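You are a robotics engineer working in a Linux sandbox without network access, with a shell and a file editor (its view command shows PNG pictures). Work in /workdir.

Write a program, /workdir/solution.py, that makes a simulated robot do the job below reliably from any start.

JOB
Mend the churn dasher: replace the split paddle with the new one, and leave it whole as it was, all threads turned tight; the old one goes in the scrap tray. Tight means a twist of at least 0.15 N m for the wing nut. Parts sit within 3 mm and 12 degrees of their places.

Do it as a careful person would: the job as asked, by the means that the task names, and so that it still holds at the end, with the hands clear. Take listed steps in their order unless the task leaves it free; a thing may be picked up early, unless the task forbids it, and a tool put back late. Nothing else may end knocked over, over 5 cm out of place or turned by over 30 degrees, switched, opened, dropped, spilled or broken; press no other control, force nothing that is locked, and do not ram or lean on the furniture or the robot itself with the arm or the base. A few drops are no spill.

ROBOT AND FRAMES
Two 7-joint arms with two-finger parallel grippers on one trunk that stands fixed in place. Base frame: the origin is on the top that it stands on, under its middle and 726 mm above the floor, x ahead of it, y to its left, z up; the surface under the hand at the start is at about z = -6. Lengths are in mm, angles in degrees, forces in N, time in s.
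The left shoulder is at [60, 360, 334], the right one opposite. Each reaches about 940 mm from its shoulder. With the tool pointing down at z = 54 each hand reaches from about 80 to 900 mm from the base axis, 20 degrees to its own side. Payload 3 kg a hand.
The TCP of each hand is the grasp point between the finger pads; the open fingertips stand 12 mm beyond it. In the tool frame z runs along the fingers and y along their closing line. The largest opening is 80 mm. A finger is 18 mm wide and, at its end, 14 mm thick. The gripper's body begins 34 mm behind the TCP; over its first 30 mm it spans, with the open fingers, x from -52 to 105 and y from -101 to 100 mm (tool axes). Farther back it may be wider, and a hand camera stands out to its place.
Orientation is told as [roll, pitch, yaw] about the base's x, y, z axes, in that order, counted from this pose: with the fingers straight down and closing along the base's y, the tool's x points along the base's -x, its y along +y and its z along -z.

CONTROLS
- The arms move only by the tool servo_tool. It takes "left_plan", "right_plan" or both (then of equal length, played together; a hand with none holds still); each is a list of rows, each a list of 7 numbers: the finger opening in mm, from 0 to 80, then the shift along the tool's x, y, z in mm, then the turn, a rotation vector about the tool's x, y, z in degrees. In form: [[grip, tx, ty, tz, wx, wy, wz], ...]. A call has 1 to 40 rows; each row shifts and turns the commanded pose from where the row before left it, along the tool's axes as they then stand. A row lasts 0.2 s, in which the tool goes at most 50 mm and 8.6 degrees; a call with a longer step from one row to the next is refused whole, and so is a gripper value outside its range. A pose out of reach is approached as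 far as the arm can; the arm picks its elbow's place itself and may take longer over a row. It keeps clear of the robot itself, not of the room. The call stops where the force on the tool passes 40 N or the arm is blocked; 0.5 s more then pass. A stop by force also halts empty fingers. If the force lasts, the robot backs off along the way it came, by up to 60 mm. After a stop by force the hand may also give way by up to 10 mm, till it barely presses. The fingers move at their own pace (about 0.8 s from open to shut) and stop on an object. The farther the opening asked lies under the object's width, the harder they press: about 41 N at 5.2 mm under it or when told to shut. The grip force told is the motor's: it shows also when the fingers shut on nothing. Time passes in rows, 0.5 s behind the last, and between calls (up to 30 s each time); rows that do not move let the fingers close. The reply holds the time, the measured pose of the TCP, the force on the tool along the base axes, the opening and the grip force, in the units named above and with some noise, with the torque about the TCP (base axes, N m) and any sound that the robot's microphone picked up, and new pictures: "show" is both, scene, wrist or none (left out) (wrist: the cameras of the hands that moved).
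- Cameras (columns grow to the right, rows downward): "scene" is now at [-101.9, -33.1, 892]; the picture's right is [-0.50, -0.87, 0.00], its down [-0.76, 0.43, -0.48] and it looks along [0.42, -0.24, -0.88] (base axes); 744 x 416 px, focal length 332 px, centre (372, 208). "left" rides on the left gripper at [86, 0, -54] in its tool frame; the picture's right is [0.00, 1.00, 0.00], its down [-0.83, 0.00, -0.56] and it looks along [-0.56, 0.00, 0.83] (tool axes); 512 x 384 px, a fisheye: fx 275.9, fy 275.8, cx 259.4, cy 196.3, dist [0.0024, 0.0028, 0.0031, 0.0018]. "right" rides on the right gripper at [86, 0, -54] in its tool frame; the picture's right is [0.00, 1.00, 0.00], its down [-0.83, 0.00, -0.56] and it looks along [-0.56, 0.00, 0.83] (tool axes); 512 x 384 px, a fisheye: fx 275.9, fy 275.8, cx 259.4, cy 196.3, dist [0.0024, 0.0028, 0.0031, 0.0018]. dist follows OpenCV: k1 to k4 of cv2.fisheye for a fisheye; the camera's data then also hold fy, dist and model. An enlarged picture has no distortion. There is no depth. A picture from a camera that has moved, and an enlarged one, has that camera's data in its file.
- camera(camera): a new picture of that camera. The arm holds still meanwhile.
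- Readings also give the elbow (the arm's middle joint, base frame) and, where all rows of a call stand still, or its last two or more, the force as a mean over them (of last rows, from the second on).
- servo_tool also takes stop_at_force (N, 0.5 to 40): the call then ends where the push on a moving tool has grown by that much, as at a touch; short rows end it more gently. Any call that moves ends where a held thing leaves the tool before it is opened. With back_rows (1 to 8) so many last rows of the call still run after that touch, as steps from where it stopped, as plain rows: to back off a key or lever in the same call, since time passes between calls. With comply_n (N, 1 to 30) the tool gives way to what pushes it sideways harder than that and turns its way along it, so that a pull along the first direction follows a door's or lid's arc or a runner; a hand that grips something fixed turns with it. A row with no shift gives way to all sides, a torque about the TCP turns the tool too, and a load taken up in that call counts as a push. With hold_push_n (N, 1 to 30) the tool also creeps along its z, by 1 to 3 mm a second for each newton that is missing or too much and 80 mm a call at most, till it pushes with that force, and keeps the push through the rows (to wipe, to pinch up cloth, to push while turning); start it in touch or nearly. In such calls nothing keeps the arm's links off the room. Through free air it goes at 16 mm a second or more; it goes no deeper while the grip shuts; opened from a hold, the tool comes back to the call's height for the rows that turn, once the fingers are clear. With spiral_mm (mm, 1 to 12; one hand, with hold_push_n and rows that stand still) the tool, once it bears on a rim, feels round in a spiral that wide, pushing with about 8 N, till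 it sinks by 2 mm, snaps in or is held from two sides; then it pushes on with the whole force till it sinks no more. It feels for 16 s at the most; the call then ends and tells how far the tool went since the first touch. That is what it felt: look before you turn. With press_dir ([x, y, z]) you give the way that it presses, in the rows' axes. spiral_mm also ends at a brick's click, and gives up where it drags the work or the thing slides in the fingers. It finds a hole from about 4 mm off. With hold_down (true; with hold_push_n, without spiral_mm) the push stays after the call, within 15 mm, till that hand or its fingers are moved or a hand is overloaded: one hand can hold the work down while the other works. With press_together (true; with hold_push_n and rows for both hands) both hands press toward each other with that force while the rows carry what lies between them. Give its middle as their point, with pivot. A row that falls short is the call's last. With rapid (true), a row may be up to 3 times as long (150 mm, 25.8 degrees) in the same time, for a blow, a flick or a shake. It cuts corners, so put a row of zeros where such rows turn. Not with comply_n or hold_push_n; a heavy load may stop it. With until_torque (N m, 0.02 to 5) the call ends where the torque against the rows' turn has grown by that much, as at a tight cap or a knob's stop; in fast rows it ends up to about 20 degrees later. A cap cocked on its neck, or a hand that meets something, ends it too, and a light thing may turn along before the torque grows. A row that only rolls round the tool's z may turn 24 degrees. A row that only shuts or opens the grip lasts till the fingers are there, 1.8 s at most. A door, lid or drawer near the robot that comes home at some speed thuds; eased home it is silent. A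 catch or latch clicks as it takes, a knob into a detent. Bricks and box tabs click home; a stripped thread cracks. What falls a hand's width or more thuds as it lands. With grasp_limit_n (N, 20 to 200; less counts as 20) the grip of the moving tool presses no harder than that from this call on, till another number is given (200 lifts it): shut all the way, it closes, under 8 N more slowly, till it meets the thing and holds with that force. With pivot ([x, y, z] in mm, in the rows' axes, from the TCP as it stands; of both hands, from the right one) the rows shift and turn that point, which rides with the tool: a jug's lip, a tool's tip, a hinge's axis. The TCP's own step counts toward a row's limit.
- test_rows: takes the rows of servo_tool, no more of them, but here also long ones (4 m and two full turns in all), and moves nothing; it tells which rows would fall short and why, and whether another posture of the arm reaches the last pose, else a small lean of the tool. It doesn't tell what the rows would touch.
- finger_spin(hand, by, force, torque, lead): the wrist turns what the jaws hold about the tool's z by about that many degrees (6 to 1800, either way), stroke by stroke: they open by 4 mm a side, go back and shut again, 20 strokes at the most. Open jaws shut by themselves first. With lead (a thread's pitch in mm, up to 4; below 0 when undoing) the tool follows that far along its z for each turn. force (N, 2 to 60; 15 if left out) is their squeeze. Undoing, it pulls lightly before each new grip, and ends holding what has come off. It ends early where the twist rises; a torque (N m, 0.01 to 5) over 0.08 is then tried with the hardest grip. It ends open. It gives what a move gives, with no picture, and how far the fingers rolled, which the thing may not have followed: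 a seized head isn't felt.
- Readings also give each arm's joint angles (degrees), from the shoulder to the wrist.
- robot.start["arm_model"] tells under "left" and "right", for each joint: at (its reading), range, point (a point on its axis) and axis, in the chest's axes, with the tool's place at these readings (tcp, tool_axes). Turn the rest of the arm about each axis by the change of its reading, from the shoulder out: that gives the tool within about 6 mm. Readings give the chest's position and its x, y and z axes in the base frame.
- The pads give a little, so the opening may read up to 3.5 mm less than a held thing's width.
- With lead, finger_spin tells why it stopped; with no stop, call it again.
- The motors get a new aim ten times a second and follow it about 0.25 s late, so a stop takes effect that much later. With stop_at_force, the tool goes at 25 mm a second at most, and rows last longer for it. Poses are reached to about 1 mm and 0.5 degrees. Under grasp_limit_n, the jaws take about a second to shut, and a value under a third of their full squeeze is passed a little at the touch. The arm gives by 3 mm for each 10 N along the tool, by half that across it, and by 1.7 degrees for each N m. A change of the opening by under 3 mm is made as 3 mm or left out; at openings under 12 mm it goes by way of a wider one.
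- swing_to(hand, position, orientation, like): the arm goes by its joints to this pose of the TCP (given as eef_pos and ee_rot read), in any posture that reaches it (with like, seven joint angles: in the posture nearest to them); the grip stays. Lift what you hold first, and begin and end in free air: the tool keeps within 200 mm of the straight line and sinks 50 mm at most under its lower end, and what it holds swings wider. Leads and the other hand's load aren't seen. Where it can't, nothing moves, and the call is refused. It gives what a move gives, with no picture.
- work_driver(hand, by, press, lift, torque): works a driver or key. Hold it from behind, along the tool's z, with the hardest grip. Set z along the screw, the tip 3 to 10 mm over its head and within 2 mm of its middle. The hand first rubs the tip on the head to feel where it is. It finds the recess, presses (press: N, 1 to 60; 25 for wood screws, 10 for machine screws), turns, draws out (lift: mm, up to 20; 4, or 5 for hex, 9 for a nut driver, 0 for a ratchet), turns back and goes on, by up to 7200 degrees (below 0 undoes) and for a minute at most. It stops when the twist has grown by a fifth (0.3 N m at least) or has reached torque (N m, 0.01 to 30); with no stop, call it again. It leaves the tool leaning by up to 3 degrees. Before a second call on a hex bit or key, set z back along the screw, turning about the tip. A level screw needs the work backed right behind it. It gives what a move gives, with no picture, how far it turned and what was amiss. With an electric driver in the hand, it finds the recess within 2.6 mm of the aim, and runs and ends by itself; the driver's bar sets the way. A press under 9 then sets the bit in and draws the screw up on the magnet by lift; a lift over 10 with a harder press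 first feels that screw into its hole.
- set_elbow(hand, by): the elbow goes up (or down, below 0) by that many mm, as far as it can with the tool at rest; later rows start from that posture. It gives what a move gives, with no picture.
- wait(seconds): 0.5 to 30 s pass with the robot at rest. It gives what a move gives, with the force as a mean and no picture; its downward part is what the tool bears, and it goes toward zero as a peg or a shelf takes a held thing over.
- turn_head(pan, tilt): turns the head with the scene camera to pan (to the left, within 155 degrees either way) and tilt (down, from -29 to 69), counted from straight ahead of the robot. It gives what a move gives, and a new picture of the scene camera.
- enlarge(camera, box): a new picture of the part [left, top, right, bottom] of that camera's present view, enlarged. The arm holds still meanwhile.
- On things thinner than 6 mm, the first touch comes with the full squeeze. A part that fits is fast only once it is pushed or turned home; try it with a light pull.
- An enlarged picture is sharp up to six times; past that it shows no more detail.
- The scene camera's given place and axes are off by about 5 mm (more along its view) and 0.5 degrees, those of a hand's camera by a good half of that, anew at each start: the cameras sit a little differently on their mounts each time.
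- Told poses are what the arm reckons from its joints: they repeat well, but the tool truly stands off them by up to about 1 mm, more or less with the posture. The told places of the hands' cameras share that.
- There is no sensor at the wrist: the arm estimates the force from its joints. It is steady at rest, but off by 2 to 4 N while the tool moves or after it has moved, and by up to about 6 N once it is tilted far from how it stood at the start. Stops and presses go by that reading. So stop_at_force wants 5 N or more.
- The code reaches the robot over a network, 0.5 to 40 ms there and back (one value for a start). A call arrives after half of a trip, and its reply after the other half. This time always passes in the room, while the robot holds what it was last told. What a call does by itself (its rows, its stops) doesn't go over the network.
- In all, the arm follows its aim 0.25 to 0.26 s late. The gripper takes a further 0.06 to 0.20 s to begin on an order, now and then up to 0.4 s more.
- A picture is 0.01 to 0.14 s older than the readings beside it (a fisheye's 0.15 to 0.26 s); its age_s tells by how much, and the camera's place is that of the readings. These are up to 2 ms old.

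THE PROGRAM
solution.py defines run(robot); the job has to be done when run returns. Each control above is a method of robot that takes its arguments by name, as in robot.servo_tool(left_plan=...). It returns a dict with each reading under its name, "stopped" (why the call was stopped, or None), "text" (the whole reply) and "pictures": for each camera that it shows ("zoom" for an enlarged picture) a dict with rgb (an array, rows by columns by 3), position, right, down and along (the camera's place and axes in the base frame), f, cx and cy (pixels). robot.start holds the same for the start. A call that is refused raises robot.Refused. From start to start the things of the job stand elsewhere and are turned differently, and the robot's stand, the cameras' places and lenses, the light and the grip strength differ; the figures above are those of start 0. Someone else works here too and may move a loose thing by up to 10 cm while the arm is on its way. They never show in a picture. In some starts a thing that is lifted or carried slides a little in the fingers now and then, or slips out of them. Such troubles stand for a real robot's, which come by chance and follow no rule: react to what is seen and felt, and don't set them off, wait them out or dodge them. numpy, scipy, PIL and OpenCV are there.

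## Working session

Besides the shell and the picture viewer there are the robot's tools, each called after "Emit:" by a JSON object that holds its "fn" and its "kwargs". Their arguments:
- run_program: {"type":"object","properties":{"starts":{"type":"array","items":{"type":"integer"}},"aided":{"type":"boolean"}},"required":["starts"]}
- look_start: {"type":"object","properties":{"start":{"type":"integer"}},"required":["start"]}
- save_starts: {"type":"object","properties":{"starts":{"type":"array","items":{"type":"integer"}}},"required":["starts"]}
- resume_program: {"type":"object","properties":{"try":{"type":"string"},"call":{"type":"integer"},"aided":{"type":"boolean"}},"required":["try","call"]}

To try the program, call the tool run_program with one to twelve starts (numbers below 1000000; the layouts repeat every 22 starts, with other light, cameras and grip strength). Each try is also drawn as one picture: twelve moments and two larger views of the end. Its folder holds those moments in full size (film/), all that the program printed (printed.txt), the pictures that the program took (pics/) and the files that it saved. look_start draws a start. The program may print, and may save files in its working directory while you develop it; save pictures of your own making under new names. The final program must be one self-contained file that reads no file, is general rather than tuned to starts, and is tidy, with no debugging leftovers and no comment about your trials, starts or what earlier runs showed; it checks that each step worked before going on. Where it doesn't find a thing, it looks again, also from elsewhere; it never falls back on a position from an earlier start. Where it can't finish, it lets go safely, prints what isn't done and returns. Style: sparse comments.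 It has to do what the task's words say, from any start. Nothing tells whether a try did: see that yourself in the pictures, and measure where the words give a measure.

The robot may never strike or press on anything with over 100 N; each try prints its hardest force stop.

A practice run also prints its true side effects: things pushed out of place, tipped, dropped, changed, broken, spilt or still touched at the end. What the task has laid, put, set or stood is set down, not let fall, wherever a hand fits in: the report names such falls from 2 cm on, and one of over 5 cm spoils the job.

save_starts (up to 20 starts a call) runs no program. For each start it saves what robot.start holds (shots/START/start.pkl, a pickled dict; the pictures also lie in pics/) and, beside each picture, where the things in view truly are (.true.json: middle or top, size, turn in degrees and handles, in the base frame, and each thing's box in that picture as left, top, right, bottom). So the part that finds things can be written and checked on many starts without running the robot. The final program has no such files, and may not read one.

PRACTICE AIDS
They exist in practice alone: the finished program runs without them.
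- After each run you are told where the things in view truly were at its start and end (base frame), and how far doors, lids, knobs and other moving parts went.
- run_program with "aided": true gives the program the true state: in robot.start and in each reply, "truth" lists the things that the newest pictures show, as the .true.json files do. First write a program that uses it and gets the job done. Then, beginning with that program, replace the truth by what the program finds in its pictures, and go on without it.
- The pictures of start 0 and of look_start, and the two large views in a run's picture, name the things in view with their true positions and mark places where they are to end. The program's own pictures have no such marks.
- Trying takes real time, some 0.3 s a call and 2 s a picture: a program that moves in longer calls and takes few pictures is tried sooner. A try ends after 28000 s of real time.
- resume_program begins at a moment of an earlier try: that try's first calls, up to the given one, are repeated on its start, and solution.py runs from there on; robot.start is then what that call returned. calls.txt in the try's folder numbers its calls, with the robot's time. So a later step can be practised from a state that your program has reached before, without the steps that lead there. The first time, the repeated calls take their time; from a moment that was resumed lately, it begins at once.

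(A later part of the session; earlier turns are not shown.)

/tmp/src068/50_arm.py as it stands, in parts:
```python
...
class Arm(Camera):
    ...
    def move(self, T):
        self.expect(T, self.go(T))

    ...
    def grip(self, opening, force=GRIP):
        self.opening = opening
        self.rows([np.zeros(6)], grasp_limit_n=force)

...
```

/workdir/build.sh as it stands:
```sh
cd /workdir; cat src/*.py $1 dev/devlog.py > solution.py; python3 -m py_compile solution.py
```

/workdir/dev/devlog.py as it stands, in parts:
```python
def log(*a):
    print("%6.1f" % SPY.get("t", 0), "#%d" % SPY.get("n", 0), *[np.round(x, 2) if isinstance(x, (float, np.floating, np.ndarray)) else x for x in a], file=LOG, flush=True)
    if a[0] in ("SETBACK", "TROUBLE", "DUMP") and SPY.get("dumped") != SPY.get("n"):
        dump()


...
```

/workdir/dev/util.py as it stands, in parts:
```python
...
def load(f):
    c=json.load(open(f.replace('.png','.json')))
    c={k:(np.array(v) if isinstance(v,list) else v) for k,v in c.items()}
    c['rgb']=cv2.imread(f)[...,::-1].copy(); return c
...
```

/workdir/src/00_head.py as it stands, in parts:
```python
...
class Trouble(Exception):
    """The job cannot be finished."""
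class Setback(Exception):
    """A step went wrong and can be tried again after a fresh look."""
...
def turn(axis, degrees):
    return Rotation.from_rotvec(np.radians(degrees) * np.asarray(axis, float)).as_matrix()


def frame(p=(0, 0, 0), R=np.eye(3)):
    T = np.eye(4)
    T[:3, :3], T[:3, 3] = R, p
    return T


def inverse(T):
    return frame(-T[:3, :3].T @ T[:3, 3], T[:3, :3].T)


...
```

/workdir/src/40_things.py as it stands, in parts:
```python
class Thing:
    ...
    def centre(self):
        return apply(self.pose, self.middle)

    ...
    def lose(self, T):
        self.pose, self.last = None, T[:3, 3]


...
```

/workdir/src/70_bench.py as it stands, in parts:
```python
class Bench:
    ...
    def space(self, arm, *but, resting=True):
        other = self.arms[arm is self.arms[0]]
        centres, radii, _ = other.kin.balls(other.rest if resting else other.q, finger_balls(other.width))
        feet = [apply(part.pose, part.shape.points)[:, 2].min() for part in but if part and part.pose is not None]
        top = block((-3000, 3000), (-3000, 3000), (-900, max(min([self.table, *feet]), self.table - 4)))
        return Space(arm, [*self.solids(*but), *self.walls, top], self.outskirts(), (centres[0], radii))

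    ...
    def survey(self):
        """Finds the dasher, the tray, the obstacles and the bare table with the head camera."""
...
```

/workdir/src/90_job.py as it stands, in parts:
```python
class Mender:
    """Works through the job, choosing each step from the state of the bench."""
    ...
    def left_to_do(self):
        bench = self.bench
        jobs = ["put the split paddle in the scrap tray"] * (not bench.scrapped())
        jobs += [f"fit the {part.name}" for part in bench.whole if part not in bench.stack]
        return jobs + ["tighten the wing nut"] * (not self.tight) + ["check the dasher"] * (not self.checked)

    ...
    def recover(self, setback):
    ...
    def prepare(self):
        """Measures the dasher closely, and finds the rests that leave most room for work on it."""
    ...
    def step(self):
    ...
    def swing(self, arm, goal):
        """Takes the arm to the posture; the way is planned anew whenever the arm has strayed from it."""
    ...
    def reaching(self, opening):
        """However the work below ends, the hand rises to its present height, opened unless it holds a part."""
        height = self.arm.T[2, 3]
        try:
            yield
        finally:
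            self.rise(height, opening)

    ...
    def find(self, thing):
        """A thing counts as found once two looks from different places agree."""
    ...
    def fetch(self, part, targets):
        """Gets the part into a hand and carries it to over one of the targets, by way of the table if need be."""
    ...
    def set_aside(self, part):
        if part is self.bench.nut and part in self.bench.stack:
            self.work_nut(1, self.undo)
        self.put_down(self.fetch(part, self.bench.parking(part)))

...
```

```bash
cd /workdir && cat > dev/e70.py <<'E'


def init(self, robot):
    import pickle
    class U(pickle.Unpickler):
        def persistent_load(self, name): return robot if name == "None" else eval(name)
        def find_class(self, module, name):
            return globals()[name] if module == Mender.__module__ or module == "__main__" else super().find_class(module, name)
    self.__dict__ = U(open("/workdir/runs/073_start1027/state142.pkl", "rb")).load().__dict__
Mender.__init__ = init


def work(self):
    self.recover(Setback("resumed", self.bench.upper))
    setbacks = 0
    while self.left_to_do():
        try:
            self.step()
        except Setback as setback:
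            setbacks += 1
            if setbacks > 25:
                raise Trouble(setback) from None
            self.recover(setback)
Mender.work = work
E
sh build.sh dev/e70.py; cat dev/e60.py | head -30
```

```text
def run(robot):
    arm = Arm.__new__(Arm)
    import pickle
    arm.robot, arm.name, arm.load = robot, "right", None
    T0 = arm.told_pose(robot.start); q0 = np.array(robot.start["right_joint angles"])
    kin = pickle.loads(b'\x80\x04\x95z\t\x00\x00\x00\x00\x00\x00}\x94(\x8c\x03low\x94\x8c\x16numpy._core.multiarray\x94\x8c\x0c_reconstruct\x94\x93\x94\x8c\x05numpy\x94\x8c\x07ndarray\x94\x93\x94K\x00\x85\x94C\x01b\x94\x87\x94R\x94(K\x01K\x07\x85\x94h\x05\x8c\x05dtype\x94\x93\x94\x8c\x02f8\x94\x89\x88\x87\x94R\x94(K\x03\x8c\x01<\x94NNNJ\xff\xff\xff\xffJ\xff\xff\xff\xffK\x00t\x94b\x89C8\x00\x00\x00\x00\x00\x80d\xc0\x00\x00\x00\x00\x00\xc0X\xc0\x00\x00\x00\x00\x00\x80d\xc0\x00\x00\x00\x00\x00\x00\x18@\x00\x00\x00\x00\x00\x80d\xc0\x00\x00\x00\x00\x00\x80@\xc0\x00\x00\x00\x00\x00 j\xc0\x94t\x94b\x8c\x04high\x94h\x04h\x07K\x00\x85\x94h\t\x87\x94R\x94(K\x01K\x07\x85\x94h\x11\x89C8\x00\x00\x00\x00\x00\x80d@\x00\x00\x00\x00\x00\xc0X@\x00\x00\x00\x00\x00\x80d@\x00\x00\x00\x00\x00\xc0e@\x00\x00\x00\x00\x00\x80d@\x00\x00\x00\x00\x00`f@\x00\x00\x00\x00\x00\xc0]@\x94t\x94b\x8c\x08shoulder\x94h\x04h\x07K\x00\x85\x94h\t\x87\x94R\x94(K\x01K\x03\x85\x94h\x11\x89C\x18\x9a\x99\x99\x99\x99\x19N@\x9a\x99\x99\x99\x99\x81v\xc0\x9a\x99\x99\x99\x99\xe1t@\x94t\x94b\x8c\x04sign\x94h\x04h\x07K\x00\x85\x94h\t\x87\x94R\x94(K\x01K\x07\x85\x94h\x11\x89C8\x00\x00\x00\x00\x00\x00\xf0?\x00\x00\x00\x00\x00\x00\xf0?\x00\x00\x00\x00\x00\x00\xf0?\x00\x00\x00\x00\x00\x00\xf0\xbf\x00\x00\x00\x00\x00\x00\xf0?\x00\x00\x00\x00\x00\x00\xf0\xbf\x00\x00\x00\x00\x00\x00\xf0?\x94t\x94b\x8c\x06offset\x94h\x04h\x07K\x00\x85\x94h\t\x87\x94R\x94(K\x01K\x07\x85\x94h\x0e\x8c\x02i8\x94\x89\x88\x87\x94R\x94(K\x03h\x12NNNJ\xff\xff\xff\xffJ\xff\xff\xff\xffK\x00t\x94b\x89C8\x00\x00\x00\x00\x00\x00\x00\x00\x00\x00\x00\x00\x00\x00\x00\x00\x00\x00\x00\x00\x00\x00\x00\x00\x00\x00\x00\x00\x00\x00\x00\x00\x00\x00\x00\x00\x00\x00\x00\x00\xb4\x00\x00\x00\x00\x00\x00\x00\x00\x00\x00\x00\x00\x00\x00\x00\x94t\x94b\x8c\x06covers\x94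]\x94(h\x04h\x07K\x00\x85\x94h\t\x87\x94R\x94(K\x01K\x05K\x04\x86\x94h\x11\x89C\xa0\x00\x00\x00\x00\x00\x00\x00\x00\x00\x00\x00\x00\x00\xc0R\xc0\x00\x00\x00\x00\x00\x00\x00\x00\x00\x00\x00\x00\x00\x00M@\x00\x00\x00\x00\x00\x00\x00\x00\x00\x00\x00\x00\x00\x009\xc0\x00\x00\x00\x00\x00\x00\x00\x00\x00\x00\x00\x00\x00\x00O@\x00\x00\x00\x00\x00\x00\x00\x00\x00\x00\x00\x00\x00\x80A\xc0\x00\x00\x00\x00\x00@P\xc0\x00\x00\x00\x00\x00\x00N@\x00\x00\x00\x00\x00\x00\x00\x00\x00\x00\x00\x00\x00\x00\x00\x00\x00\x00\x00\x00\x00@`\xc0\x00\x00\x00\x00\x00\x00O@\x00\x00\x00\x00\x00\x00\x00\x00\x00\x00\x00\x00\x00\x00\x00\x00\x00\x00\x00\x00\x00\x80f\xc0\x00\x00\x00\x00\x00\x00O@\x94t\x94bh\x04h\x07K\x00\x85\x94h\t\x87\x94R\x94(K\x01K\x05K\x04\x86\x94h\x11\x89C\xa0\x00\x00\x00\x00\x00\x00\x00\x00\x00\x00\x00\x00\x00\x00\x00\x00\x00\x00\x00\x00\x00\x009@\x00\x00\x00\x00\x00\x00O@\x00\x00\x00\x00\x00\x00\x00\x00\x00\x00\x00\x00\x00\x00\x00\x00\x00\x00\x00\x00\x00\xc0R@\x00\x00\x00\x00\x00\x00M@\x00\x00\x00\x00\x00\x00\x00\x00\x00\x00\x00\x00\x00\x00Q\xc0\x00\x00\x00\x00\x00\x80E@\x00\x00\x00\x00\x00\x00N@\x00\x00\x00\x00\x00\x00\x00\x00\x00\x00\x00\x00\x00@`\xc0\x00\x00\x00\x00\x00\x00\x00\x00\x00\x00\x00\x00\x00\x00O@\x00\x00\x00\x00\x00\x00\x00\x00\x00\x00\x00\x00\x00\x80f\xc0\x00\x00\x00\x00\x00\x00\x00\x00\x00\x00\x00\x00\x00\x00N@\x94t\x94bh\x04h\x07K\x00\x85\x94h\t\x87\x94R\x94(K\x01K\x04K\x04\x86\x94h\x11\x89C\x80\x00\x00\x00\x00\x00\x00\x00\x00\x00\x00\x00\x00\x00\x00\x00\x00\x00\x00\x00\x00\x00\x00Y\xc0\x00\x00\x00\x00\x00\x00N@\x00\x00\x00\x00\x00\x009@\x00\x00\x00\x00\x00\x00$@\x00\x00\x00\x00\x00\x80K\xc0\x00\x00\x00\x00\x00\x00O@\x00\x00\x00\x00\x00\x80T@\x00\x00\x00\x00\x00\x00N@\x00\x00\x00\x00\x00\x00\x00\x00\x00\x00\x00\x00\x00\x80K@\x00\x00\x00\x00\x00\x80T@\x00\x00\x00\x00\x00\x004@\x00\x00\x00\x00\x00\x00\x00\x00\x00\x00\x00\x00\x00\x00L@\x94t\x94bh\x04h\x07K\x00\x85\x94h\t\x87\x94R\x94(K\x01K\x04K\x04\x86\x94h\x11\x89C\x80\x00\x00\x00\x00\x00\x00\x00\x00\x00\x00\x00\x00\x00\x00\x00\x00\x00\x00\x00\x00\x00\x004@\x00\x00\x00\x00\x00\x00L@\x00\x00\x00\x00\x00\x00\x00\x00\x00\x00\x00\x00\x00\x00\x00\x00\x00\x00\x00\x00\x00\x00N@\x00\x00\x00\x00\x00\x80K@\x00\x00\x00\x00\x00\x00I\xc0\x00\x00\x00\x00\x00\x80F@\x00\x00\x00\x00\x00\x00.@\x00\x00\x00\x00\x00\x00O@\x00\x00\x00\x00\x00\x80T\xc0\x00\x00\x00\x00\x00\xc0W@\x00\x00\x00\x00\x00\x00\x00\x00\x00\x00\x00\x00\x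00\x00N@\x94t\x94bh\x04h\x07K\x00\x85\x94h\t\x87\x94R\x94(K\x01K\x08K\x04\x86\x94h\x11\x89B\x00\x01\x00\x00\x00\x00\x00\x00\x00\x00\x00\x00\x00\x00\x00\x00\x00\x00\x00\x00\x00\x00\x00\x00\x00`m\xc0\x00\x00\x00\x00\x00\x00N@\x00\x00\x00\x00\x00\x00\x00\x00\x00\x00\x00\x00\x00\x009@\x00\x00\x00\x00\x00\xc0g\xc0\x00\x00\x00\x00\x00\x00L@\x00\x00\x00\x00\x00\x00\x00\x00\x00\x00\x00\x00\x00\x00M@\x00\x00\x00\x00\x00\x00h\xc0\x00\x00\x00\x00\x00\x00@@\x00\x00\x00\x00\x00\x00\x00\x00\x00\x00\x00\x00\x00\x00Q@\x00\x00\x00\x00\x00 b\xc0\x00\x00\x00\x00\x00\x00D@\x00\x00\x00\x00\x00\x00\x00\x00\x00\x00\x00\x00\x00\x80U@\x00\x00\x00\x00\x00\x00Y\xc0\x00\x00\x00\x00\x00\x00B@\x00\x00\x00\x00\x00\x00\x00\x00\x00\x00\x00\x00\x00\x80V@\x00\x00\x00\x00\x00\x80K\xc0\x00\x00\x00\x00\x00\x00E@\x00\x00\x00\x00\x00\x00\x00\x00\x00\x00\x00\x00\x00\x80S@\x00\x00\x00\x00\x00\x00\x00\x00\x00\x00\x00\x00\x00\x00L@\x00\x00\x00\x00\x00\x00\x00\x00\x00\x00\x00\x00\x00\x80F@\x00\x00\x00\x00\x00\x00\x00\x00\x00\x00\x00\x00\x00\x80K@\x94t\x94bh\x04h\x07K\x00\x85\x94h\t\x87\x94R\x94(K\x01K\x04K\x04\x86\x94h\x11\x89C\x80\x00\x00\x00\x00\x00\x00\x00\x00\x00\x00\x00\x00\x00\x00\x00\x00\x00\x00\x00\x00\x00\x00\x14@\x00\x00\x00\x00\x00\x00J@\x00\x00\x00\x00\x00\x80F@\x00\x00\x00\x00\x00\x00\x14@\x00\x00\x00\x00\x00\x00\x00\x00\x00\x00\x00\x00\x00\x80K@\x00\x00\x00\x00\x00\x00V@\x00\x00\x00\x00\x00\x80A@\x00\x00\x00\x00\x00\x00\x00\x00\x00\x00\x00\x00\x00\x00J@\x00\x00\x00\x00\x00\x00V@\x00\x00\x00\x00\x00\x00.\xc0\x00\x00\x00\x00\x00\x00\x00\x00\x00\x00\x00\x00\x00\x00J@\x94t\x94bh\x04h\x07K\x00\x85\x94h\t\x87\x94R\x94(K\x01K\x14K\x04\x86\x94h\x11\x89B\x80\x02\x00\x00\x00\x00\x00\x00\x00\x00\x00\x00\x00\x00\x00\x00\x00\x00\x00\x00\x00\x00\x00\x00\x00\xe0`\xc0\x00\x00\x00\x00\x00\x00I@\x00\x00\x00\x00\x00\x00\x00\x00\x00\x00\x00\x00\x00@P\xc0\x00\x00\x00\x00\x00@_\xc0\x00\x00\x00\x00\x00\x00>@\x00\x00\x00\x00\x00\x00\x00\x00\x00\x00\x00\x00\x00\x00W\xc0\x00\x00\x00\x00\x00\x00[\xc0\x00\x00\x00\x00\x00\x00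,@\x00\x00\x00\x00\x00\x00\x00\x00\x00\x00\x00\x00\x00\x80S\xc0\x00\x00\x00\x00\x00\x00S\xc0\x00\x00\x00\x00\x00\x00:@\x00\x00\x00\x00\x00\x00\x00\x00\x00\x00\x00\x00\x00\x00E\xc0\x00\x00\x00\x00\x00\x00S\xc0\x00\x00\x00\x00\x00\x00=@\x00\x00\x00\x00\x00\x00\x00\x00\x00\x00\x00\x00\x00\x00\x00\x00\x00\x00\x00\x00\x00\x00S\xc0\x00\x00\x00\x00\x00\x00A@\x00\x00\x00\x00\x00\x00\x00\x00\x00\x00\x00\x00\x00\x00E@\x00\x00\x00\x00\x00\x00S\xc0\x00\x00\x00\x00\x00\x00=@\x00\x00\x00\x00\x00\x00\x00\x00\x00\x00\x00\x00\x00\x80S@\x00\x00\x00\x00\x00\x00S\xc0\x00\x00\x00\x00\x00\x00:@\x00\x00\x00\x00\x00\x00\x00\x00\x00\x00\x00\x00\x00\x00U\xc0\x00\x00\x00\x00\x00\x80I\xc0\x00\x00\x00\x00\x00\x005@\x00\x00\x00\x00\x00\x00\x00\x00\x00\x00\x00\x00\x00\x00N\xc0\x00\x00\x00\x00\x00\x80I\xc0\x00\x00\x00\x00\x00\x005@\x00\x00\x00\x00\x00\x00\x00\x00\x00\x00\x00\x00\x00\x00B\xc0\x00\x00\x00\x00\x00\x80I\xc0\x00\x00\x00\x00\x00\x005@\x00\x00\x00\x00\x00\x00\x00\x00\x00\x00\x00\x00\x00\x00(\xc0\x00\x00\x00\x00\x00\x80I\xc0\x00\x00\x00\x00\x00\x005@\x00\x00\x00\x00\x00\x00\x00\x00\x00\x00\x00\x00\x00\x00(@\x00\x00\x00\x00\x00\x80I\xc0\x00\x00\x00\x00\x00\x005@\x00\x00\x00\x00\x00\x00\x00\x00\x00\x00\x00\x00\x00\x00B@\x00\x00\x00\x00\x00\x80I\xc0\x00\x00\x00\x00\x00\x005@\x00\x00\x00\x00\x00\x00\x00\x00\x00\x00\x00\x00\x00\x00N@\x00\x00\x00\x00\x00\x80I\xc0\x00\x00\x00\x00\x00\x005@\x00\x00\x00\x00\x00\x00\x00\x00\x00\x00\x00\x00\x00\x00U@\x00\x00\x00\x00\x00\x80I\xc0\x00\x00\x00\x00\x00\x005@\x00\x00\x00\x00\x00\x00A\xc0\x00\x00\x00\x00\x00\x00\x00\x00\x00\x00\x00\x00\x00\x80O\xc0\x00\x00\x00\x00\x00\x007@\x00\x00\x00\x00\x00\x00W@\x00\x00\x00\x00\x00\x00\x00\x00\x00\x00\x00\x00\x00\x80O\xc0\x00\x00\x00\x00\x00\x004@\x00\x00\x00\x00\x00\x00Q@\x00\x00\x00\x00\x00\x00\x00\x00\x00\x00\x00\x00\x00\x00S\xc0\x00\x00\x00\x00\x00\x00(@\x00\x00\x00\x00\x00\x00G@\x00\x00\x00\x00\x00\x00\x00\x00\x00\x00\x00\x00\x00\x80U\xc0\x00\x00\x00\x00\x00\x00(@\x94t\x94beu.');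 k = Kinematics.__new__(Kinematics); k.__dict__ = kin
    print(q0, T0[:3, 3])
    goal = np.array([140., -88, -71, 168, -71, 92, 20])
    poses = k.frames(np.linspace(q0, goal, 21))[-1]
    r = robot.test_rows(right_plan=[[0, *map(float, row(inverse(a) @ b))] for a, b in zip(poses, poses[1:])])
    print(r["text"])
    for a, b in zip(poses, poses[1:]):
        r = robot.servo_tool(right_plan=[[0, *map(float, row(inverse(a) @ b))]])
        print(r["right_joint angles"], r["right_eef_pos"], b[:3, 3].round())
        if "out of reach" in r["text"]:
            print(r["text"][:600])
            break
```

Emit:
{"fn": "resume_program", "kwargs": {"try": "073_start1027", "call": 142, "aided": true}}

```text
start 1027: the program ran to its end; ended at 468 s after 134 calls; force stops 0; side effects: dash paddle high is still touched; picture: runs/076_start1027/film.png
truly, at the start (base frame, mm): paddle middle [271.0, -135.0, 14.0], turned 110.0 degrees; spacer middle [123.0, -79.0, 119.0], turned -38.0 degrees; paddle middle [123.0, -79.0, 144.0], turned 52.0 degrees; brass collar middle [123.0, -79.0, 166.0], turned -38.0 degrees; wing nut middle [123.0, -79.0, 180.0], turned -38.0 degrees; split paddle middle [123.0, -79.0, 94.0], turned -38.0 degrees; dash scrap top [514.0, -271.0, 0.0], turned -38.0 degrees; leaflet middle [566.0, -16.0, 129.0], turned -50.0 degrees
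truly, at the end (base frame, mm): paddle middle [271.0, -135.0, 14.0], turned 110.0 degrees; spacer middle [124.0, -79.0, 119.0], turned -38.0 degrees; paddle middle [377.0, 218.0, 894.0], turned 156.0 degrees; brass collar middle [212.0, 93.0, 0.0], turned -15.0 degrees; wing nut middle [240.0, 12.0, 6.0], turned 74.0 degrees; split paddle middle [123.0, -79.0, 94.0], turned -38.0 degrees; dash scrap top [514.0, -271.0, 0.0], turned -38.0 degrees
Trying again: resumed.
Stopped: the upper paddle is nowhere to be seen. Not done: put the split paddle in the scrap tray, fit the new paddle, fit the upper paddle, fit the brass collar, fit the wing nut, tighten the wing nut, check the dasher.
```

```bash
cd /workdir && grep -v "swing" runs/076_start1027/log.txt | cut -c1-200 | head -50
```

```text
   0.0 #0 SETBACK resumed
 262.9 #4    truth paddle [271.0, -135.0, 14.0] 110.0; spacer [124.0, -79.0, 119.0] -38.0; paddle [217.0, -210.0, 195.0] 53.0; brass c [212.0, 93.0, 0.0] -15.0; wing nu [240.0, 12.0, 6.0] 74.0; split 
 262.9 #4 spot upper paddle left [-520.82 -120.19   -3.93] [0. 0. 1.] 0.38
 265.5 #6    truth paddle [271.0, -135.0, 14.0] 110.0; spacer [124.0, -79.0, 119.0] -38.0; paddle [217.0, -210.0, 195.0] 53.0; brass c [212.0, 93.0, 0.0] -15.0; wing nu [240.0, 12.0, 6.0] 74.0; split 
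 265.5 #6 spot upper paddle left [ 337.87 -961.85   42.07] [-1.  0.  0.] 0.35
 268.0 #8    truth paddle [271.0, -135.0, 14.0] 110.0; spacer [124.0, -79.0, 119.0] -38.0; paddle [217.0, -210.0, 195.0] 53.0; brass c [212.0, 93.0, 0.0] -15.0; wing nu [240.0, 12.0, 6.0] 74.0; split 
 268.0 #8 spot upper paddle left [ 143.65 -696.69    5.97] [0. 1. 0.] 0.23
 274.8 #13    truth paddle [271.0, -135.0, 14.0] 110.0; spacer [124.0, -79.0, 119.0] -38.0; paddle [282.0, -175.0, 202.0] 0.0; brass c [212.0, 93.0, 0.0] -15.0; wing nu [240.0, 12.0, 6.0] 74.0; split 
 274.8 #13 spot upper paddle left [  78.55 -127.24   34.54] [-0.84 -0.01  0.55] 0.45
 278.8 #15    truth paddle [271.0, -135.0, 14.0] 110.0; spacer [124.0, -79.0, 119.0] -38.0; paddle [282.0, -175.0, 202.0] 0.0; brass c [212.0, 93.0, 0.0] -15.0; wing nu [240.0, 12.0, 6.0] 74.0; split 
 278.8 #15 spot upper paddle left [-418.71 -132.96   42.07] [-1.  0.  0.] 0.29
 281.3 #17    truth paddle [271.0, -135.0, 14.0] 110.0; spacer [124.0, -79.0, 119.0] -38.0; paddle [282.0, -175.0, 202.0] 0.0; brass c [212.0, 93.0, 0.0] -15.0; wing nu [240.0, 12.0, 6.0] 74.0; split 
 281.3 #17 spot upper paddle left [ 231.17 -147.55    5.97] [0. 1. 0.] 0.31
 292.4 #22    truth paddle [271.0, -135.0, 14.0] 110.0; spacer [124.0, -79.0, 119.0] -38.0; paddle [378.0, 218.0, 894.0] 156.0; brass c [212.0, 93.0, 0.0] -15.0; wing nu [240.0, 12.0, 6.0] 74.0; split
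 292.4 #22 spot upper paddle scene [-603.25  624.43   42.07] [-1.  0.  0.] 0.35
 292.4 #23    truth paddle [271.0, -135.0, 14.0] 110.0; spacer [124.0, -79.0, 119.0] -38.0; paddle [378.0, 218.0, 894.0] 156.0; brass c [212.0, 93.0, 0.0] -15.0; wing nu [240.0, 12.0, 6.0] 74.0; split
 292.4 #23 spot upper paddle scene [-651.35  663.1    42.07] [-1.  0.  0.] 0.32
 299.0 #25    truth paddle [271.0, -135.0, 14.0] 110.0; spacer [124.0, -79.0, 119.0] -38.0; paddle [378.0, 218.0, 894.0] 156.0; brass c [212.0, 93.0, 0.0] -15.0; wing nu [240.0, 12.0, 6.0] 74.0; split
 299.0 #25 spot upper paddle scene [ -595.93 -1094.92     5.97] [0. 1. 0.] 0.28
 299.0 #26    truth paddle [271.0, -135.0, 14.0] 110.0; spacer [124.0, -79.0, 119.0] -38.0; paddle [378.0, 218.0, 894.0] 156.0; brass c [212.0, 93.0, 0.0] -15.0; wing nu [240.0, 12.0, 6.0] 74.0; split
 299.0 #26 spot upper paddle scene [-1128.36  -747.67    42.07] [-1.  0.  0.] 0.4
 299.0 #27    truth paddle [271.0, -135.0, 14.0] 110.0; spacer [124.0, -79.0, 119.0] -38.0; paddle [378.0, 218.0, 894.0] 156.0; brass c [212.0, 93.0, 0.0] -15.0; wing nu [240.0, 12.0, 6.0] 74.0; split
 299.0 #27 spot upper paddle scene [ -683.77 -1018.16    42.07] [-1.  0.  0.] 0.38
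 299.0 #28    truth paddle [271.0, -135.0, 14.0] 110.0; spacer [124.0, -79.0, 119.0] -38.0; paddle [378.0, 218.0, 894.0] 156.0; brass c [212.0, 93.0, 0.0] -15.0; wing nu [240.0, 12.0, 6.0] 74.0; split
 299.0 #28 spot upper paddle scene [ -468.86 -1181.68    -3.93] [0. 0. 1.] 0.18
 310.4 #30    truth paddle [271.0, -135.0, 14.0] 110.0; spacer [124.0, -79.0, 119.0] -38.0; paddle [378.0, 218.0, 894.0] 156.0; brass c [212.0, 93.0, 0.0] -15.0; wing nu [240.0, 12.0, 6.0] 74.0; split
 310.4 #30 spot upper paddle scene [-1299.79   310.66    42.07] [-1.  0.  0.] 0.37
 310.4 #31    truth paddle [271.0, -135.0, 14.0] 110.0; spacer [124.0, -79.0, 119.0] -38.0; paddle [378.0, 218.0, 894.0] 156.0; brass c [212.0, 93.0, 0.0] -15.0; wing nu [240.0, 12.0, 6.0] 74.0; split
 310.4 #31 spot upper paddle scene [-1077.34  -684.01    42.07] [-1.  0.  0.] 0.45
 318.6 #33    truth paddle [271.0, -135.0, 14.0] 110.0; spacer [124.0, -79.0, 119.0] -38.0; paddle [378.0, 218.0, 894.0] 156.0; brass c [212.0, 93.0, 0.0] -15.0; wing nu [240.0, 12.0, 6.0] 74.0; split
 318.6 #33 spot upper paddle scene [-596.13  604.13   42.07] [-1.  0.  0.] 0.23
 318.6 #34    truth paddle [271.0, -135.0, 14.0] 110.0; spacer [124.0, -79.0, 119.0] -38.0; paddle [378.0, 218.0, 894.0] 156.0; brass c [212.0, 93.0, 0.0] -15.0; wing nu [240.0, 12.0, 6.0] 74.0; split
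 318.6 #34 spot upper paddle scene [-1310.59   279.5      5.97] [0. 1. 0.] 0.28
 318.6 #35    truth paddle [271.0, -135.0, 14.0] 110.0; spacer [124.0, -79.0, 119.0] -38.0; paddle [378.0, 218.0, 894.0] 156.0; brass c [212.0, 93.0, 0.0] -15.0; wing nu [240.0, 12.0, 6.0] 74.0; split
 318.6 #35 spot upper paddle scene [ -534.93 -1169.56     5.97] [0. 1. 0.] 0.19
 318.6 #36    truth paddle [271.0, -135.0, 14.0] 110.0; spacer [124.0, -79.0, 119.0] -38.0; paddle [378.0, 218.0, 894.0] 156.0; brass c [212.0, 93.0, 0.0] -15.0; wing nu [240.0, 12.0, 6.0] 74.0; split
 318.6 #36 spot upper paddle scene [ -621.61 -1064.39     5.97] [0. 1. 0.] 0.29
 318.6 #37    truth paddle [271.0, -135.0, 14.0] 110.0; spacer [124.0, -79.0, 119.0] -38.0; paddle [378.0, 218.0, 894.0] 156.0; brass c [212.0, 93.0, 0.0] -15.0; wing nu [240.0, 12.0, 6.0] 74.0; split
 318.6 #37 spot upper paddle scene [ -792.83 -1049.87    42.07] [-1.  0.  0.] 0.39
 334.2 #43    truth paddle [271.0, -135.0, 14.0] 110.0; spacer [124.0, -79.0, 119.0] -38.0; paddle [297.0, -158.0, 222.0] 120.0; brass c [212.0, 93.0, 0.0] -15.0; wing nu [240.0, 12.0, 6.0] 74.0; spli
 334.2 #43 spot upper paddle left [ 286.95 -193.99    7.2 ] [0.15 0.99 0.02] 0.4
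 338.2 #45    truth paddle [271.0, -135.0, 14.0] 110.0; spacer [124.0, -79.0, 119.0] -38.0; paddle [297.0, -158.0, 222.0] 120.0; brass c [212.0, 93.0, 0.0] -15.0; wing nu [240.0, 12.0, 6.0] 74.0; spli
 338.2 #45 spot upper paddle left [ 286.1  -192.81    7.19] [0.1  1.   0.01] 0.43
 342.1 #47    truth paddle [271.0, -135.0, 14.0] 110.0; spacer [124.0, -79.0, 119.0] -38.0; paddle [297.0, -158.0, 222.0] 120.0; brass c [212.0, 93.0, 0.0] -15.0; wing nu [240.0, 12.0, 6.0] 74.0; spli
 342.1 #47 spot upper paddle left [ 456.87 -408.4    42.07] [-1.  0.  0.] 0.31
 347.8 #52    truth spacer [124.0, -79.0, 119.0] -38.0; paddle [237.0, -53.0, 222.0] 120.0; brass c [212.0, 93.0, 0.0] -15.0; wing nu [240.0, 12.0, 6.0] 74.0; split p [123.0, -79.0, 94.0] -38.0; dash 
 347.8 #52 spot upper paddle left [225.71 -88.29  11.76] [0.19 0.98 0.01] 0.4
 352.0 #54    truth spacer [124.0, -79.0, 119.0] -38.0; paddle [237.0, -53.0, 222.0] 120.0; brass c [212.0, 93.0, 0.0] -15.0; wing nu [240.0, 12.0, 6.0] 74.0; split p [123.0, -79.0, 94.0] -38.0; dash 
 352.0 #54 spot upper paddle left [ 363.31 -327.46    5.97] [0. 1. 0.] 0.25
 354.3 #56    truth spacer [124.0, -79.0, 119.0] -38.0; paddle [237.0, -53.0, 222.0] 120.0; brass c [212.0, 93.0, 0.0] -15.0; wing nu [240.0, 12.0, 6.0] 74.0; split p [123.0, -79.0, 94.0] -38.0; dash 
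```

Emit:
{"fn": "resume_program", "kwargs": {"try": "073_start1027", "call": 146, "aided": true}}

```text
start 1027: the program ran to its end; ended at 525 s after 165 calls; force stops 0; side effects: dash paddle high is still touched; picture: runs/077_start1027/film.png
truly, at the start (base frame, mm): paddle middle [271.0, -135.0, 14.0], turned 110.0 degrees; spacer middle [123.0, -79.0, 119.0], turned -38.0 degrees; paddle middle [123.0, -79.0, 144.0], turned 52.0 degrees; brass collar middle [123.0, -79.0, 166.0], turned -38.0 degrees; wing nut middle [123.0, -79.0, 180.0], turned -38.0 degrees; split paddle middle [123.0, -79.0, 94.0], turned -38.0 degrees; dash scrap top [514.0, -271.0, 0.0], turned -38.0 degrees; leaflet middle [566.0, -16.0, 129.0], turned -50.0 degrees
truly, at the end (base frame, mm): paddle middle [271.0, -135.0, 14.0], turned 110.0 degrees; spacer middle [124.0, -79.0, 119.0], turned -38.0 degrees; paddle middle [377.0, 219.0, 894.0], turned 156.0 degrees; brass collar middle [212.0, 93.0, 0.0], turned -15.0 degrees; wing nut middle [240.0, 12.0, 6.0], turned 74.0 degrees; split paddle middle [123.0, -79.0, 94.0], turned -38.0 degrees; dash scrap top [514.0, -271.0, 0.0], turned -38.0 degrees
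Trying again: resumed.
Stopped: the upper paddle is nowhere to be seen. Not done: put the split paddle in the scrap tray, fit the new paddle, fit the upper paddle, fit the brass collar, fit the wing nut, tighten the wing nut, check the dasher.
```

```bash
cd /workdir && cat > dev/e71.py <<'E'


def work(self):
    bench = self.bench
    for arm in bench.arms:
        for q in ((arm.q + arm.rest) / 2, arm.rest):
            arm.swing(q, bench.space(arm, resting=False))
    bench.survey()
    self.prepare()
    part = bench.new
    rng = np.random.default_rng(int(abs(bench.stand.pose[0, 3]) * 100))
    for trial in range(3):
        x, y = rng.uniform(75, 105), rng.uniform(15, 40)
        targets = [(0, bench.stand.pose @ frame((x, s * y, 85), turn(Z, 90 + s * rng.uniform(-30, 30) + e))) for s in (1, -1) for e in (0, 180)]
        plan = self.fetch(part, targets)
        arm = self.arm
        with self.reaching(60):
            arm.move(plan.target @ inverse(arm.held))
            arm.load = None
            arm.grip(60)
            part.lose(arm.T)
        log("STAGED", trial)
        log("DUMP")
        for attempt in range(8):
            try:
                if part.pose is None and not self.arm.load:
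                    self.find(part)
                    log("FOUND", part.pose[2, :3], part.centre())
                self.set_aside(part)
                log("RECOVERED", trial, attempt)
                break
            except Setback as setback:
                self.recover(setback)
        else:
            raise Trouble("no recovery")
Mender.work = work
E
sh build.sh dev/e71.py
```

```text
(no output)
```

Emit:
{"fn": "run_program", "kwargs": {"starts": [1027,0,3,8,13,17], "aided": true}}

```text
start 1027: the program ran to its end; ended at 699 s after 401 calls; force stops 4, the hardest at 79 N; side effects: none; picture: runs/078_start1027/film.png
truly, at the start (base frame, mm): paddle middle [271.0, -135.0, 14.0], turned 110.0 degrees; spacer middle [123.0, -79.0, 119.0], turned -38.0 degrees; paddle middle [123.0, -79.0, 144.0], turned 52.0 degrees; brass collar middle [123.0, -79.0, 166.0], turned -38.0 degrees; wing nut middle [123.0, -79.0, 180.0], turned -38.0 degrees; split paddle middle [123.0, -79.0, 94.0], turned -38.0 degrees; dash scrap top [514.0, -271.0, 0.0], turned -38.0 degrees; leaflet middle [566.0, -16.0, 129.0], turned -50.0 degrees
truly, at the end (base frame, mm): paddle middle [212.0, 39.0, 14.0], turned -129.0 degrees; spacer middle [123.0, -79.0, 119.0], turned -38.0 degrees; paddle middle [123.0, -79.0, 144.0], turned 52.0 degrees; brass collar middle [123.0, -79.0, 166.0], turned -38.0 degrees; wing nut middle [123.0, -79.0, 180.0], turned -38.0 degrees; split paddle middle [123.0, -79.0, 94.0], turned -38.0 degrees; dash scrap top [514.0, -271.0, 0.0], turned -38.0 degrees
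Trying again: the left arm was stopped on its way.
Trying again: the left arm was stopped on its way.
Trying again: the left arm was stopped on its way.
Trying again: the left arm was stopped on its way.
The dasher is mended and the split paddle is in the scrap tray.

start 0: the program ran to its end; ended at 211 s after 115 calls; force stops 0; side effects: none; picture: runs/078_start0/film.png
truly, at the start (base frame, mm): paddle middle [309.0, -261.0, 12.0], turned -102.0 degrees; spacer middle [147.0, -93.0, 116.0], turned -40.0 degrees; paddle middle [147.0, -93.0, 141.0], turned 50.0 degrees; brass collar middle [147.0, -93.0, 163.0], turned -40.0 degrees; wing nut middle [147.0, -93.0, 177.0], turned -40.0 degrees; split paddle middle [147.0, -93.0, 92.0], turned -40.0 degrees; dash scrap top [531.0, -424.0, -2.0], turned -14.0 degrees; leaflet middle [522.0, -99.0, 126.0], turned -34.0 degrees; scrap tray middle [531.0, -424.0, 11.0], turned -14.0 degrees
truly, at the end (base frame, mm): paddle middle [131.0, -220.0, 4.0], turned 177.0 degrees; spacer middle [147.0, -93.0, 116.0], turned -40.0 degrees; paddle middle [147.0, -93.0, 141.0], turned 50.0 degrees; brass collar middle [147.0, -93.0, 163.0], turned -40.0 degrees; wing nut middle [147.0, -93.0, 177.0], turned -40.0 degrees; split paddle middle [147.0, -93.0, 92.0], turned -40.0 degrees; dash scrap top [531.0, -424.0, -2.0], turned -14.0 degrees
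Trying again: no hand can bring the new paddle to its place.
Trying again: no hand can bring the new paddle to its place.
Trying again: no hand can bring the new paddle to its place.
Trying again: no hand can bring the new paddle to its place.
Trying again: no hand can bring the new paddle to its place.
Trying again: no hand can bring the new paddle to its place.
Trying again: no hand can bring the new paddle to its place.
Trying again: no hand can bring the new paddle to its place.
Stopped: no recovery. Not done: put the split paddle in the scrap tray, fit the new paddle, tighten the wing nut, check the dasher.

start 3: the program ran to its end; ended at 68 s after 30 calls; force stops 0; side effects: none; picture: runs/078_start3/film.png
truly, at the start (base frame, mm): paddle middle [265.0, -57.0, 13.0], turned 109.0 degrees; spacer middle [124.0, -107.0, 118.0], turned -41.0 degrees; paddle middle [124.0, -107.0, 143.0], turned 49.0 degrees; brass collar middle [124.0, -107.0, 165.0], turned -41.0 degrees; wing nut middle [124.0, -107.0, 179.0], turned -41.0 degrees; split paddle middle [124.0, -107.0, 93.0], turned -41.0 degrees; dash scrap top [543.0, -389.0, -1.0], turned -32.0 degrees; leaflet middle [569.0, -18.0, 128.0], turned -53.0 degrees
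truly, at the end (base frame, mm): paddle middle [324.0, -46.0, 13.0], turned 108.0 degrees; paddle middle [124.0, -107.0, 143.0], turned 49.0 degrees; brass collar middle [124.0, -107.0, 165.0], turned -41.0 degrees; wing nut middle [124.0, -107.0, 179.0], turned -41.0 degrees; split paddle middle [124.0, -107.0, 93.0], turned -41.0 degrees; dash scrap top [543.0, -389.0, -1.0], turned -32.0 degrees
Stopped: the new paddle is not where it was. Not done: put the split paddle in the scrap tray, fit the new paddle, tighten the wing nut, check the dasher.

start 8: the program ran to its end; ended at 73 s after 36 calls; force stops 0; side effects: none; picture: runs/078_start8/film.png
truly, at the start (base frame, mm): paddle middle [321.0, -140.0, 12.0], turned -66.0 degrees; paddle middle [106.0, -96.0, 142.0], turned 47.0 degrees; brass collar middle [106.0, -96.0, 164.0], turned -43.0 degrees; wing nut middle [106.0, -96.0, 178.0], turned -43.0 degrees; split paddle middle [106.0, -96.0, 92.0], turned -43.0 degrees; dash scrap top [499.0, -526.0, -2.0], turned -31.0 degrees; leaflet middle [457.0, 3.0, 126.0], turned -30.0 degrees; scrap tray middle [499.0, -526.0, 11.0], turned -31.0 degrees
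truly, at the end (base frame, mm): paddle middle [321.0, -142.0, 12.0], turned -66.0 degrees; paddle middle [106.0, -96.0, 142.0], turned 47.0 degrees; brass collar middle [106.0, -96.0, 164.0], turned -43.0 degrees; wing nut middle [106.0, -96.0, 178.0], turned -43.0 degrees; split paddle middle [106.0, -96.0, 92.0], turned -43.0 degrees; dash scrap top [499.0, -526.0, -2.0], turned -31.0 degrees
Stopped: the new paddle slipped out of the fingers. Not done: put the split paddle in the scrap tray, fit the new paddle, tighten the wing nut, check the dasher.

start 13: the program ran to its end; ended at 284 s after 179 calls; force stops 0; side effects: none; picture: runs/078_start13/film.png
truly, at the start (base frame, mm): paddle middle [165.0, -151.0, 11.0], turned -105.0 degrees; paddle middle [217.0, 105.0, 141.0], turned -4.0 degrees; wing nut middle [217.0, 105.0, 177.0], turned -94.0 degrees; split paddle middle [217.0, 105.0, 91.0], turned -94.0 degrees; dash scrap top [307.0, -303.0, -3.0], turned -62.0 degrees; leaflet middle [576.0, -124.0, 126.0], turned -80.0 degrees
truly, at the end (base frame, mm): paddle middle [323.0, -45.0, 11.0], turned -48.0 degrees; spacer middle [217.0, 105.0, 116.0], turned -94.0 degrees; paddle middle [217.0, 105.0, 141.0], turned -4.0 degrees; brass collar middle [217.0, 105.0, 163.0], turned -94.0 degrees; wing nut middle [217.0, 105.0, 177.0], turned -94.0 degrees; split paddle middle [217.0, 105.0, 91.0], turned -94.0 degrees; dash scrap top [307.0, -303.0, -3.0], turned -62.0 degrees
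The dasher is mended and the split paddle is in the scrap tray.

start 17: the program ran to its end; ended at 67 s after 27 calls; force stops 0; side effects: none; picture: runs/078_start17/film.png
truly, at the start (base frame, mm): paddle middle [285.0, -162.0, 18.0], turned 124.0 degrees; spacer middle [124.0, -99.0, 123.0], turned -39.0 degrees; paddle middle [124.0, -99.0, 148.0], turned 51.0 degrees; brass collar middle [124.0, -99.0, 170.0], turned -39.0 degrees; wing nut middle [124.0, -99.0, 184.0], turned -39.0 degrees; split paddle middle [124.0, -99.0, 98.0], turned -39.0 degrees; dash scrap top [547.0, -372.0, 4.0], turned -53.0 degrees; leaflet middle [552.0, 10.0, 133.0], turned -39.0 degrees
truly, at the end (base frame, mm): paddle middle [361.0, -128.0, 18.0], turned 119.0 degrees; paddle middle [124.0, -99.0, 148.0], turned 51.0 degrees; wing nut middle [124.0, -99.0, 184.0], turned -39.0 degrees; split paddle middle [124.0, -99.0, 98.0], turned -39.0 degrees; dash scrap top [547.0, -372.0, 4.0], turned -53.0 degrees
Stopped: the new paddle is not where it was. Not done: put the split paddle in the scrap tray, fit the new paddle, tighten the wing nut, check the dasher.
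```

```bash
cd /workdir && grep -v "truth" runs/078_start1027/log.txt | grep -B4 -A1 "STOP\|FOUND\|RECOVERED\|STAGED" | cut -c1-190 | head -120
```

```text
  68.8 #27 sight new paddle 0.84 [-0.37 -0.1  -0.05] -0.02
  74.2 #31 gripped 7.9 [-0.35 -0.05  0.71]
  79.0 #33 swing left [ 44.42  20.09  22.48 117.67   9.81  59.78  34.45] 0.52 1.98 [ 44.   20.   23.  118.    9.6  59.4  34.6]
  80.4 #34 swing left [ 42.67   8.35  20.59 134.03  32.14  44.77  61.5 ] 1.37 1.79 [ 41.3   8.3  21.9 134.2  32.1  44.7  61.3]
  86.3 #37 STAGED 0
  86.3 #37 DUMP
--
 125.0 #60 swing left [36.41 -3.32  9.91 84.42  1.09 91.36  4.7 ] 6.41 8.38 [30.  -3.5 16.  84.6  1.4 91.3  4.4]
 126.7 #61 swing left [ 51.51   8.46  18.62 118.85   0.89  72.82  10.  ] 1.38 1.72 [ 50.2   8.5  20.  119.    0.7  72.7  10. ]
 129.1 #65 spot new paddle left [ 215.53 -107.33   15.45] [-0.33  0.94 -0.  ] 0.56
 132.8 #67 spot new paddle left [-227.18  -20.76   42.36] [-1.  0.  0.] 0.38
 132.8 #67 FOUND [-0.33  0.94 -0.  ] [ 230.83 -116.81   15.43]
 132.8 #67 plan new paddle 5.03 left [26.43 18.78 17.98] 0.0 [219.97  54.58  15.37]
--
 227.4 #125 near/far 0.9 0.89
 227.4 #125 held new paddle 0.9 [ 0.3  -0.67 -0.34] [ 0.39 -0.    0.  ]
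 232.9 #128 lowered True [-0.42  0.   -0.18] [ 0.5 -2.3  3. ]
 238.3 #132 sight new paddle 0.74 [0.03 0.15 1.91] -0.15
 238.3 #132 RECOVERED 0 0
 238.3 #132 plan new paddle 3.68 right [ 0.  0. 27.] -0.77 [ 212.58 -101.83   81.36]
--
 244.4 #137 sight new paddle 0.95 [-0.5   0.19 -1.86] 0.02
 246.4 #140 sight new paddle 0.95 [ 0.42 -0.27 -0.45] -0.04
 252.3 #144 gripped 20.0 [0.35 0.27 0.52]
 257.5 #146 swing right [ 39.84  -2.79  15.   146.35   8.27  75.96   6.5 ] 2.44 3.2 [ 37.4  -2.8  17.4 146.3   8.4  76.    6.2]
 263.4 #149 STAGED 1
 263.4 #149 DUMP
--
 434.0 #251 spot new paddle left [ 113.03 -663.51    6.26] [0. 1. 0.] 0.42
 436.5 #253 spot new paddle left [  69.96 -592.29    6.26] [0. 1. 0.] 0.48
 440.1 #254 swing left [  49.11   11.5    18.56  128.07   -5.53   41.15 -138.5 ] 0.5 1.63 [  49.1   11.3   18.6  128.3   -5.2   40.9 -139. ]
 442.6 #258 spot new paddle left [ 193.19 -103.19   16.96] [-0.27  0.95 -0.12] 0.6
 442.6 #258 FOUND [-0.27  0.95 -0.12] [ 210.28 -108.45   14.89]
 442.6 #258 plan new paddle 7.12 left [27.26 16.69 19.93] -0.09 [221.7   14.61  16.69]
 456.7 #259 swing left [ 48.31  12.14  16.89 134.96  37.81  39.47 -68.65] 1.71 2.24 [ 46.6  12.2  18.5 135.1  37.4  39.4 -68.4]
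 459.0 #260 swing left [ 47.62  12.88  15.18 141.82  80.81  37.85   1.6 ] 3.82 5.0 [ 43.8  13.1  19.  141.9  80.2  37.2   2. ]
 460.3 #261 swing left [ 47.42  15.41  14.37 143.93  99.8   36.85  27.5 ] 0.62 1.68 [ 46.8  15.4  14.9 144.  100.2  36.8  27.2]
 462.3 #264 sight new paddle 0.83 [ 2.36 -1.3   2.62] 1.05
 463.3 #265 STOP servo_tool stopped in row 2 (left hand): the force on the tool passed its limit at 57 N (the readings are from after the stop); the commanded pose is now the measured one
 464.6 #266 SETBACK the left arm was stopped on its way
 464.6 #266 plan new paddle 6.79 left [27.26 16.69 19.93] -0.09 [215.25  55.94  16.69]
 474.3 #267 swing left [ 30.45  17.26  31.49 143.92  98.02  31.76  27.43] 0.49 1.11 [ 30.9  17.1  31.  144.   98.2  31.9  27.4]
 475.3 #268 swing left [ 19.45  19.75  42.53 143.52  97.63  28.09  26.  ] 0.55 1.32 [ 20.   19.6  42.  143.6  98.1  28.3  25.9]
 477.0 #271 sight new paddle 0.85 [-0.11 -0.03  0.09] -0.02
 478.1 #272 STOP servo_tool stopped in row 2 (left hand): the force on the tool passed its limit at 79 N (the readings are from after the stop); the commanded pose is now the measured one
 479.6 #273 SETBACK the left arm was stopped on its way
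--
 488.6 #274 swing left [ 40.48  13.87  21.55 145.1   96.75  33.7   31.45] 0.95 1.15 [ 39.6  13.9  22.5 145.2  96.6  33.4  31.5]
 489.7 #275 swing left [ 57.39  12.2    4.64 145.54  97.68  37.52  32.97] 2.29 2.99 [ 55.1  12.3   6.9 145.5  97.5  37.3  32.7]
 491.2 #276 swing left [ 84.59  15.57 -22.73 144.54 103.6   44.92  30.  ] 3.53 5.1 [ 81.2  15.2 -19.2 144.5 103.4  43.8  29.8]
 492.9 #279 sight new paddle 0.86 [ 0.05 -0.05 -0.13] -0.01
 494.0 #280 STOP servo_tool stopped in row 2 (left hand): the force on the tool passed its limit at 44 N (the readings are from after the stop); the commanded pose is now the measured one
 495.5 #281 SETBACK the left arm was stopped on its way
 495.5 #281 plan new paddle 7.38 left [27.26 16.69 19.93] -0.09 [215.26  55.93  16.69]
 505.6 #282 swing left [102.31  16.8  -40.4  145.59 103.36  48.92  33.68] 2.91 6.75 [ 99.4  15.9 -37.5 145.7 103.   47.8  33.3]
 506.6 #283 swing left [114.12  23.02 -52.15 145.27 107.46  55.37  33.  ] 4.45 14.64 [109.7  20.9 -47.7 145.2 106.5  52.9  32.5]
 508.3 #286 sight new paddle 0.85 [ 0.22  0.09 -0.2 ] 0.01
 509.4 #287 STOP servo_tool stopped in row 2 (left hand): the force on the tool passed its limit at 40 N (the readings are from after the stop); the commanded pose is now the measured one
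 510.9 #288 SETBACK the left arm was stopped on its way
--
 596.8 #340 near/far 0.89 0.88
 596.8 #340 held new paddle 0.89 [ 0.21 -1.27 -0.56] [-0.27 -0.    0.  ]
 602.3 #343 lowered True [-0.02  0.1  -0.41] [-0.5 -3.1  2.7]
 607.8 #347 sight new paddle 0.82 [0.01 0.26 1.15] -0.25
 607.8 #347 RECOVERED 1 4
 607.8 #347 plan new paddle 4.16 right [ 0.  0. 27.] -0.77 [ 202.59 -115.76   81.36]
--
 614.0 #352 sight new paddle 0.95 [-0.2  -0.3  -0.86] 0.0
 616.0 #355 sight new paddle 0.95 [ 0.13  0.29 -0.56] 0.03
 622.0 #359 gripped 20.0 [-0.57 -0.01 -0.48]
 627.5 #361 swing right [ 37.33  -6.18  15.43 150.32  12.74  74.91   9.  ] 1.33 2.04 [ 36.   -6.5  16.7 150.5  12.9  74.9   8.9]
 633.2 #364 STAGED 2
 633.2 #364 DUMP
 635.7 #368 spot new paddle right [207.13   3.42   6.26] [0. 1. 0.] 0.76
 639.0 #369 swing right [ 37.8  -12.41  24.28 143.92  16.64  65.92  21.5 ] 1.58 2.38 [ 39.3 -12.2  22.7 143.8  16.3  66.   22. ]
 641.5 #373 spot new paddle right [206.93   3.57   6.26] [0. 1. 0.] 0.85
 641.5 #373 FOUND [0. 1. 0.] [224.23  -1.42   6.26]
 641.5 #373 plan new paddle 9.28 right [-0. 18. 28.] -0.5 [212.28  38.31  -3.64]
--
 682.7 #391 near/far 0.91 0.91
 682.7 #391 held new paddle 0.91 [ 0.3  -1.03 -1.55] [0.04 0.   0.  ]
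 688.2 #394 lowered True [ 0.07  0.17 -0.2 ] [ 0.2 -1.8  1.6]
 693.4 #398 sight new paddle 0.86 [ 0.21 -0.03  1.23] 0.07
 693.4 #398 RECOVERED 2 0
 695.3 #399 swing right [ 31.2    7.4    8.2  112.4   49.07  76.4   14.33] 1.8 2.23 [ 29.5   7.4  10.  112.4  48.8  76.3  14.5]
```

```bash
cd /workdir && grep "FOUND\|RECOVERED\|STAGED" runs/078_start{0,13}/log.txt | cut -c1-190; ls runs/078_start0/*.pkl runs/078_start1027/*.pkl
```

```text
runs/078_start0/log.txt:  89.9 #38 STAGED 0
runs/078_start0/log.txt: 100.6 #47 FOUND [0. 1. 0.] [ 131.18 -219.82    3.81]
runs/078_start0/log.txt: 114.6 #56 FOUND [0. 1. 0.] [ 131.3  -219.88    3.81]
runs/078_start0/log.txt: 128.0 #65 FOUND [0. 1. 0.] [ 131.36 -219.98    3.81]
runs/078_start0/log.txt: 141.3 #74 FOUND [0. 1. 0.] [ 131.28 -220.04    3.81]
runs/078_start0/log.txt: 158.9 #85 FOUND [0. 1. 0.] [ 131.52 -220.01    3.81]
runs/078_start0/log.txt: 172.6 #94 FOUND [0. 1. 0.] [ 131.26 -219.97    3.81]
runs/078_start0/log.txt: 186.6 #103 FOUND [0. 1. 0.] [ 130.94 -220.      3.81]
runs/078_start0/log.txt: 200.2 #112 FOUND [0. 1. 0.] [ 130.9  -220.36    3.81]
runs/078_start13/log.txt:  95.9 #43 STAGED 0
runs/078_start13/log.txt: 104.5 #52 FOUND [0. 1. 0.] [213.39 -99.31   3.27]
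runs/078_start13/log.txt: 144.3 #77 RECOVERED 0 0
runs/078_start13/log.txt: 169.8 #95 STAGED 1
runs/078_start13/log.txt: 177.9 #104 FOUND [0. 1. 0.] [266.13 -61.08   3.27]
runs/078_start13/log.txt: 216.2 #128 RECOVERED 1 0
runs/078_start13/log.txt: 241.7 #146 STAGED 2
runs/078_start13/log.txt: 249.8 #155 FOUND [0. 0. 1.] [324.78 -22.4   11.37]
runs/078_start13/log.txt: 279.9 #177 RECOVERED 2 0
runs/078_start0/fits.pkl
runs/078_start0/state103.pkl
runs/078_start0/state112.pkl
runs/078_start0/state38.pkl
runs/078_start0/state47.pkl
runs/078_start0/state56.pkl
runs/078_start0/state65.pkl
runs/078_start0/state74.pkl
runs/078_start0/state85.pkl
runs/078_start0/state94.pkl
runs/078_start1027/fits.pkl
runs/078_start1027/state149.pkl
runs/078_start1027/state266.pkl
runs/078_start1027/state273.pkl
runs/078_start1027/state281.pkl
runs/078_start1027/state288.pkl
runs/078_start1027/state364.pkl
runs/078_start1027/state37.pkl
```

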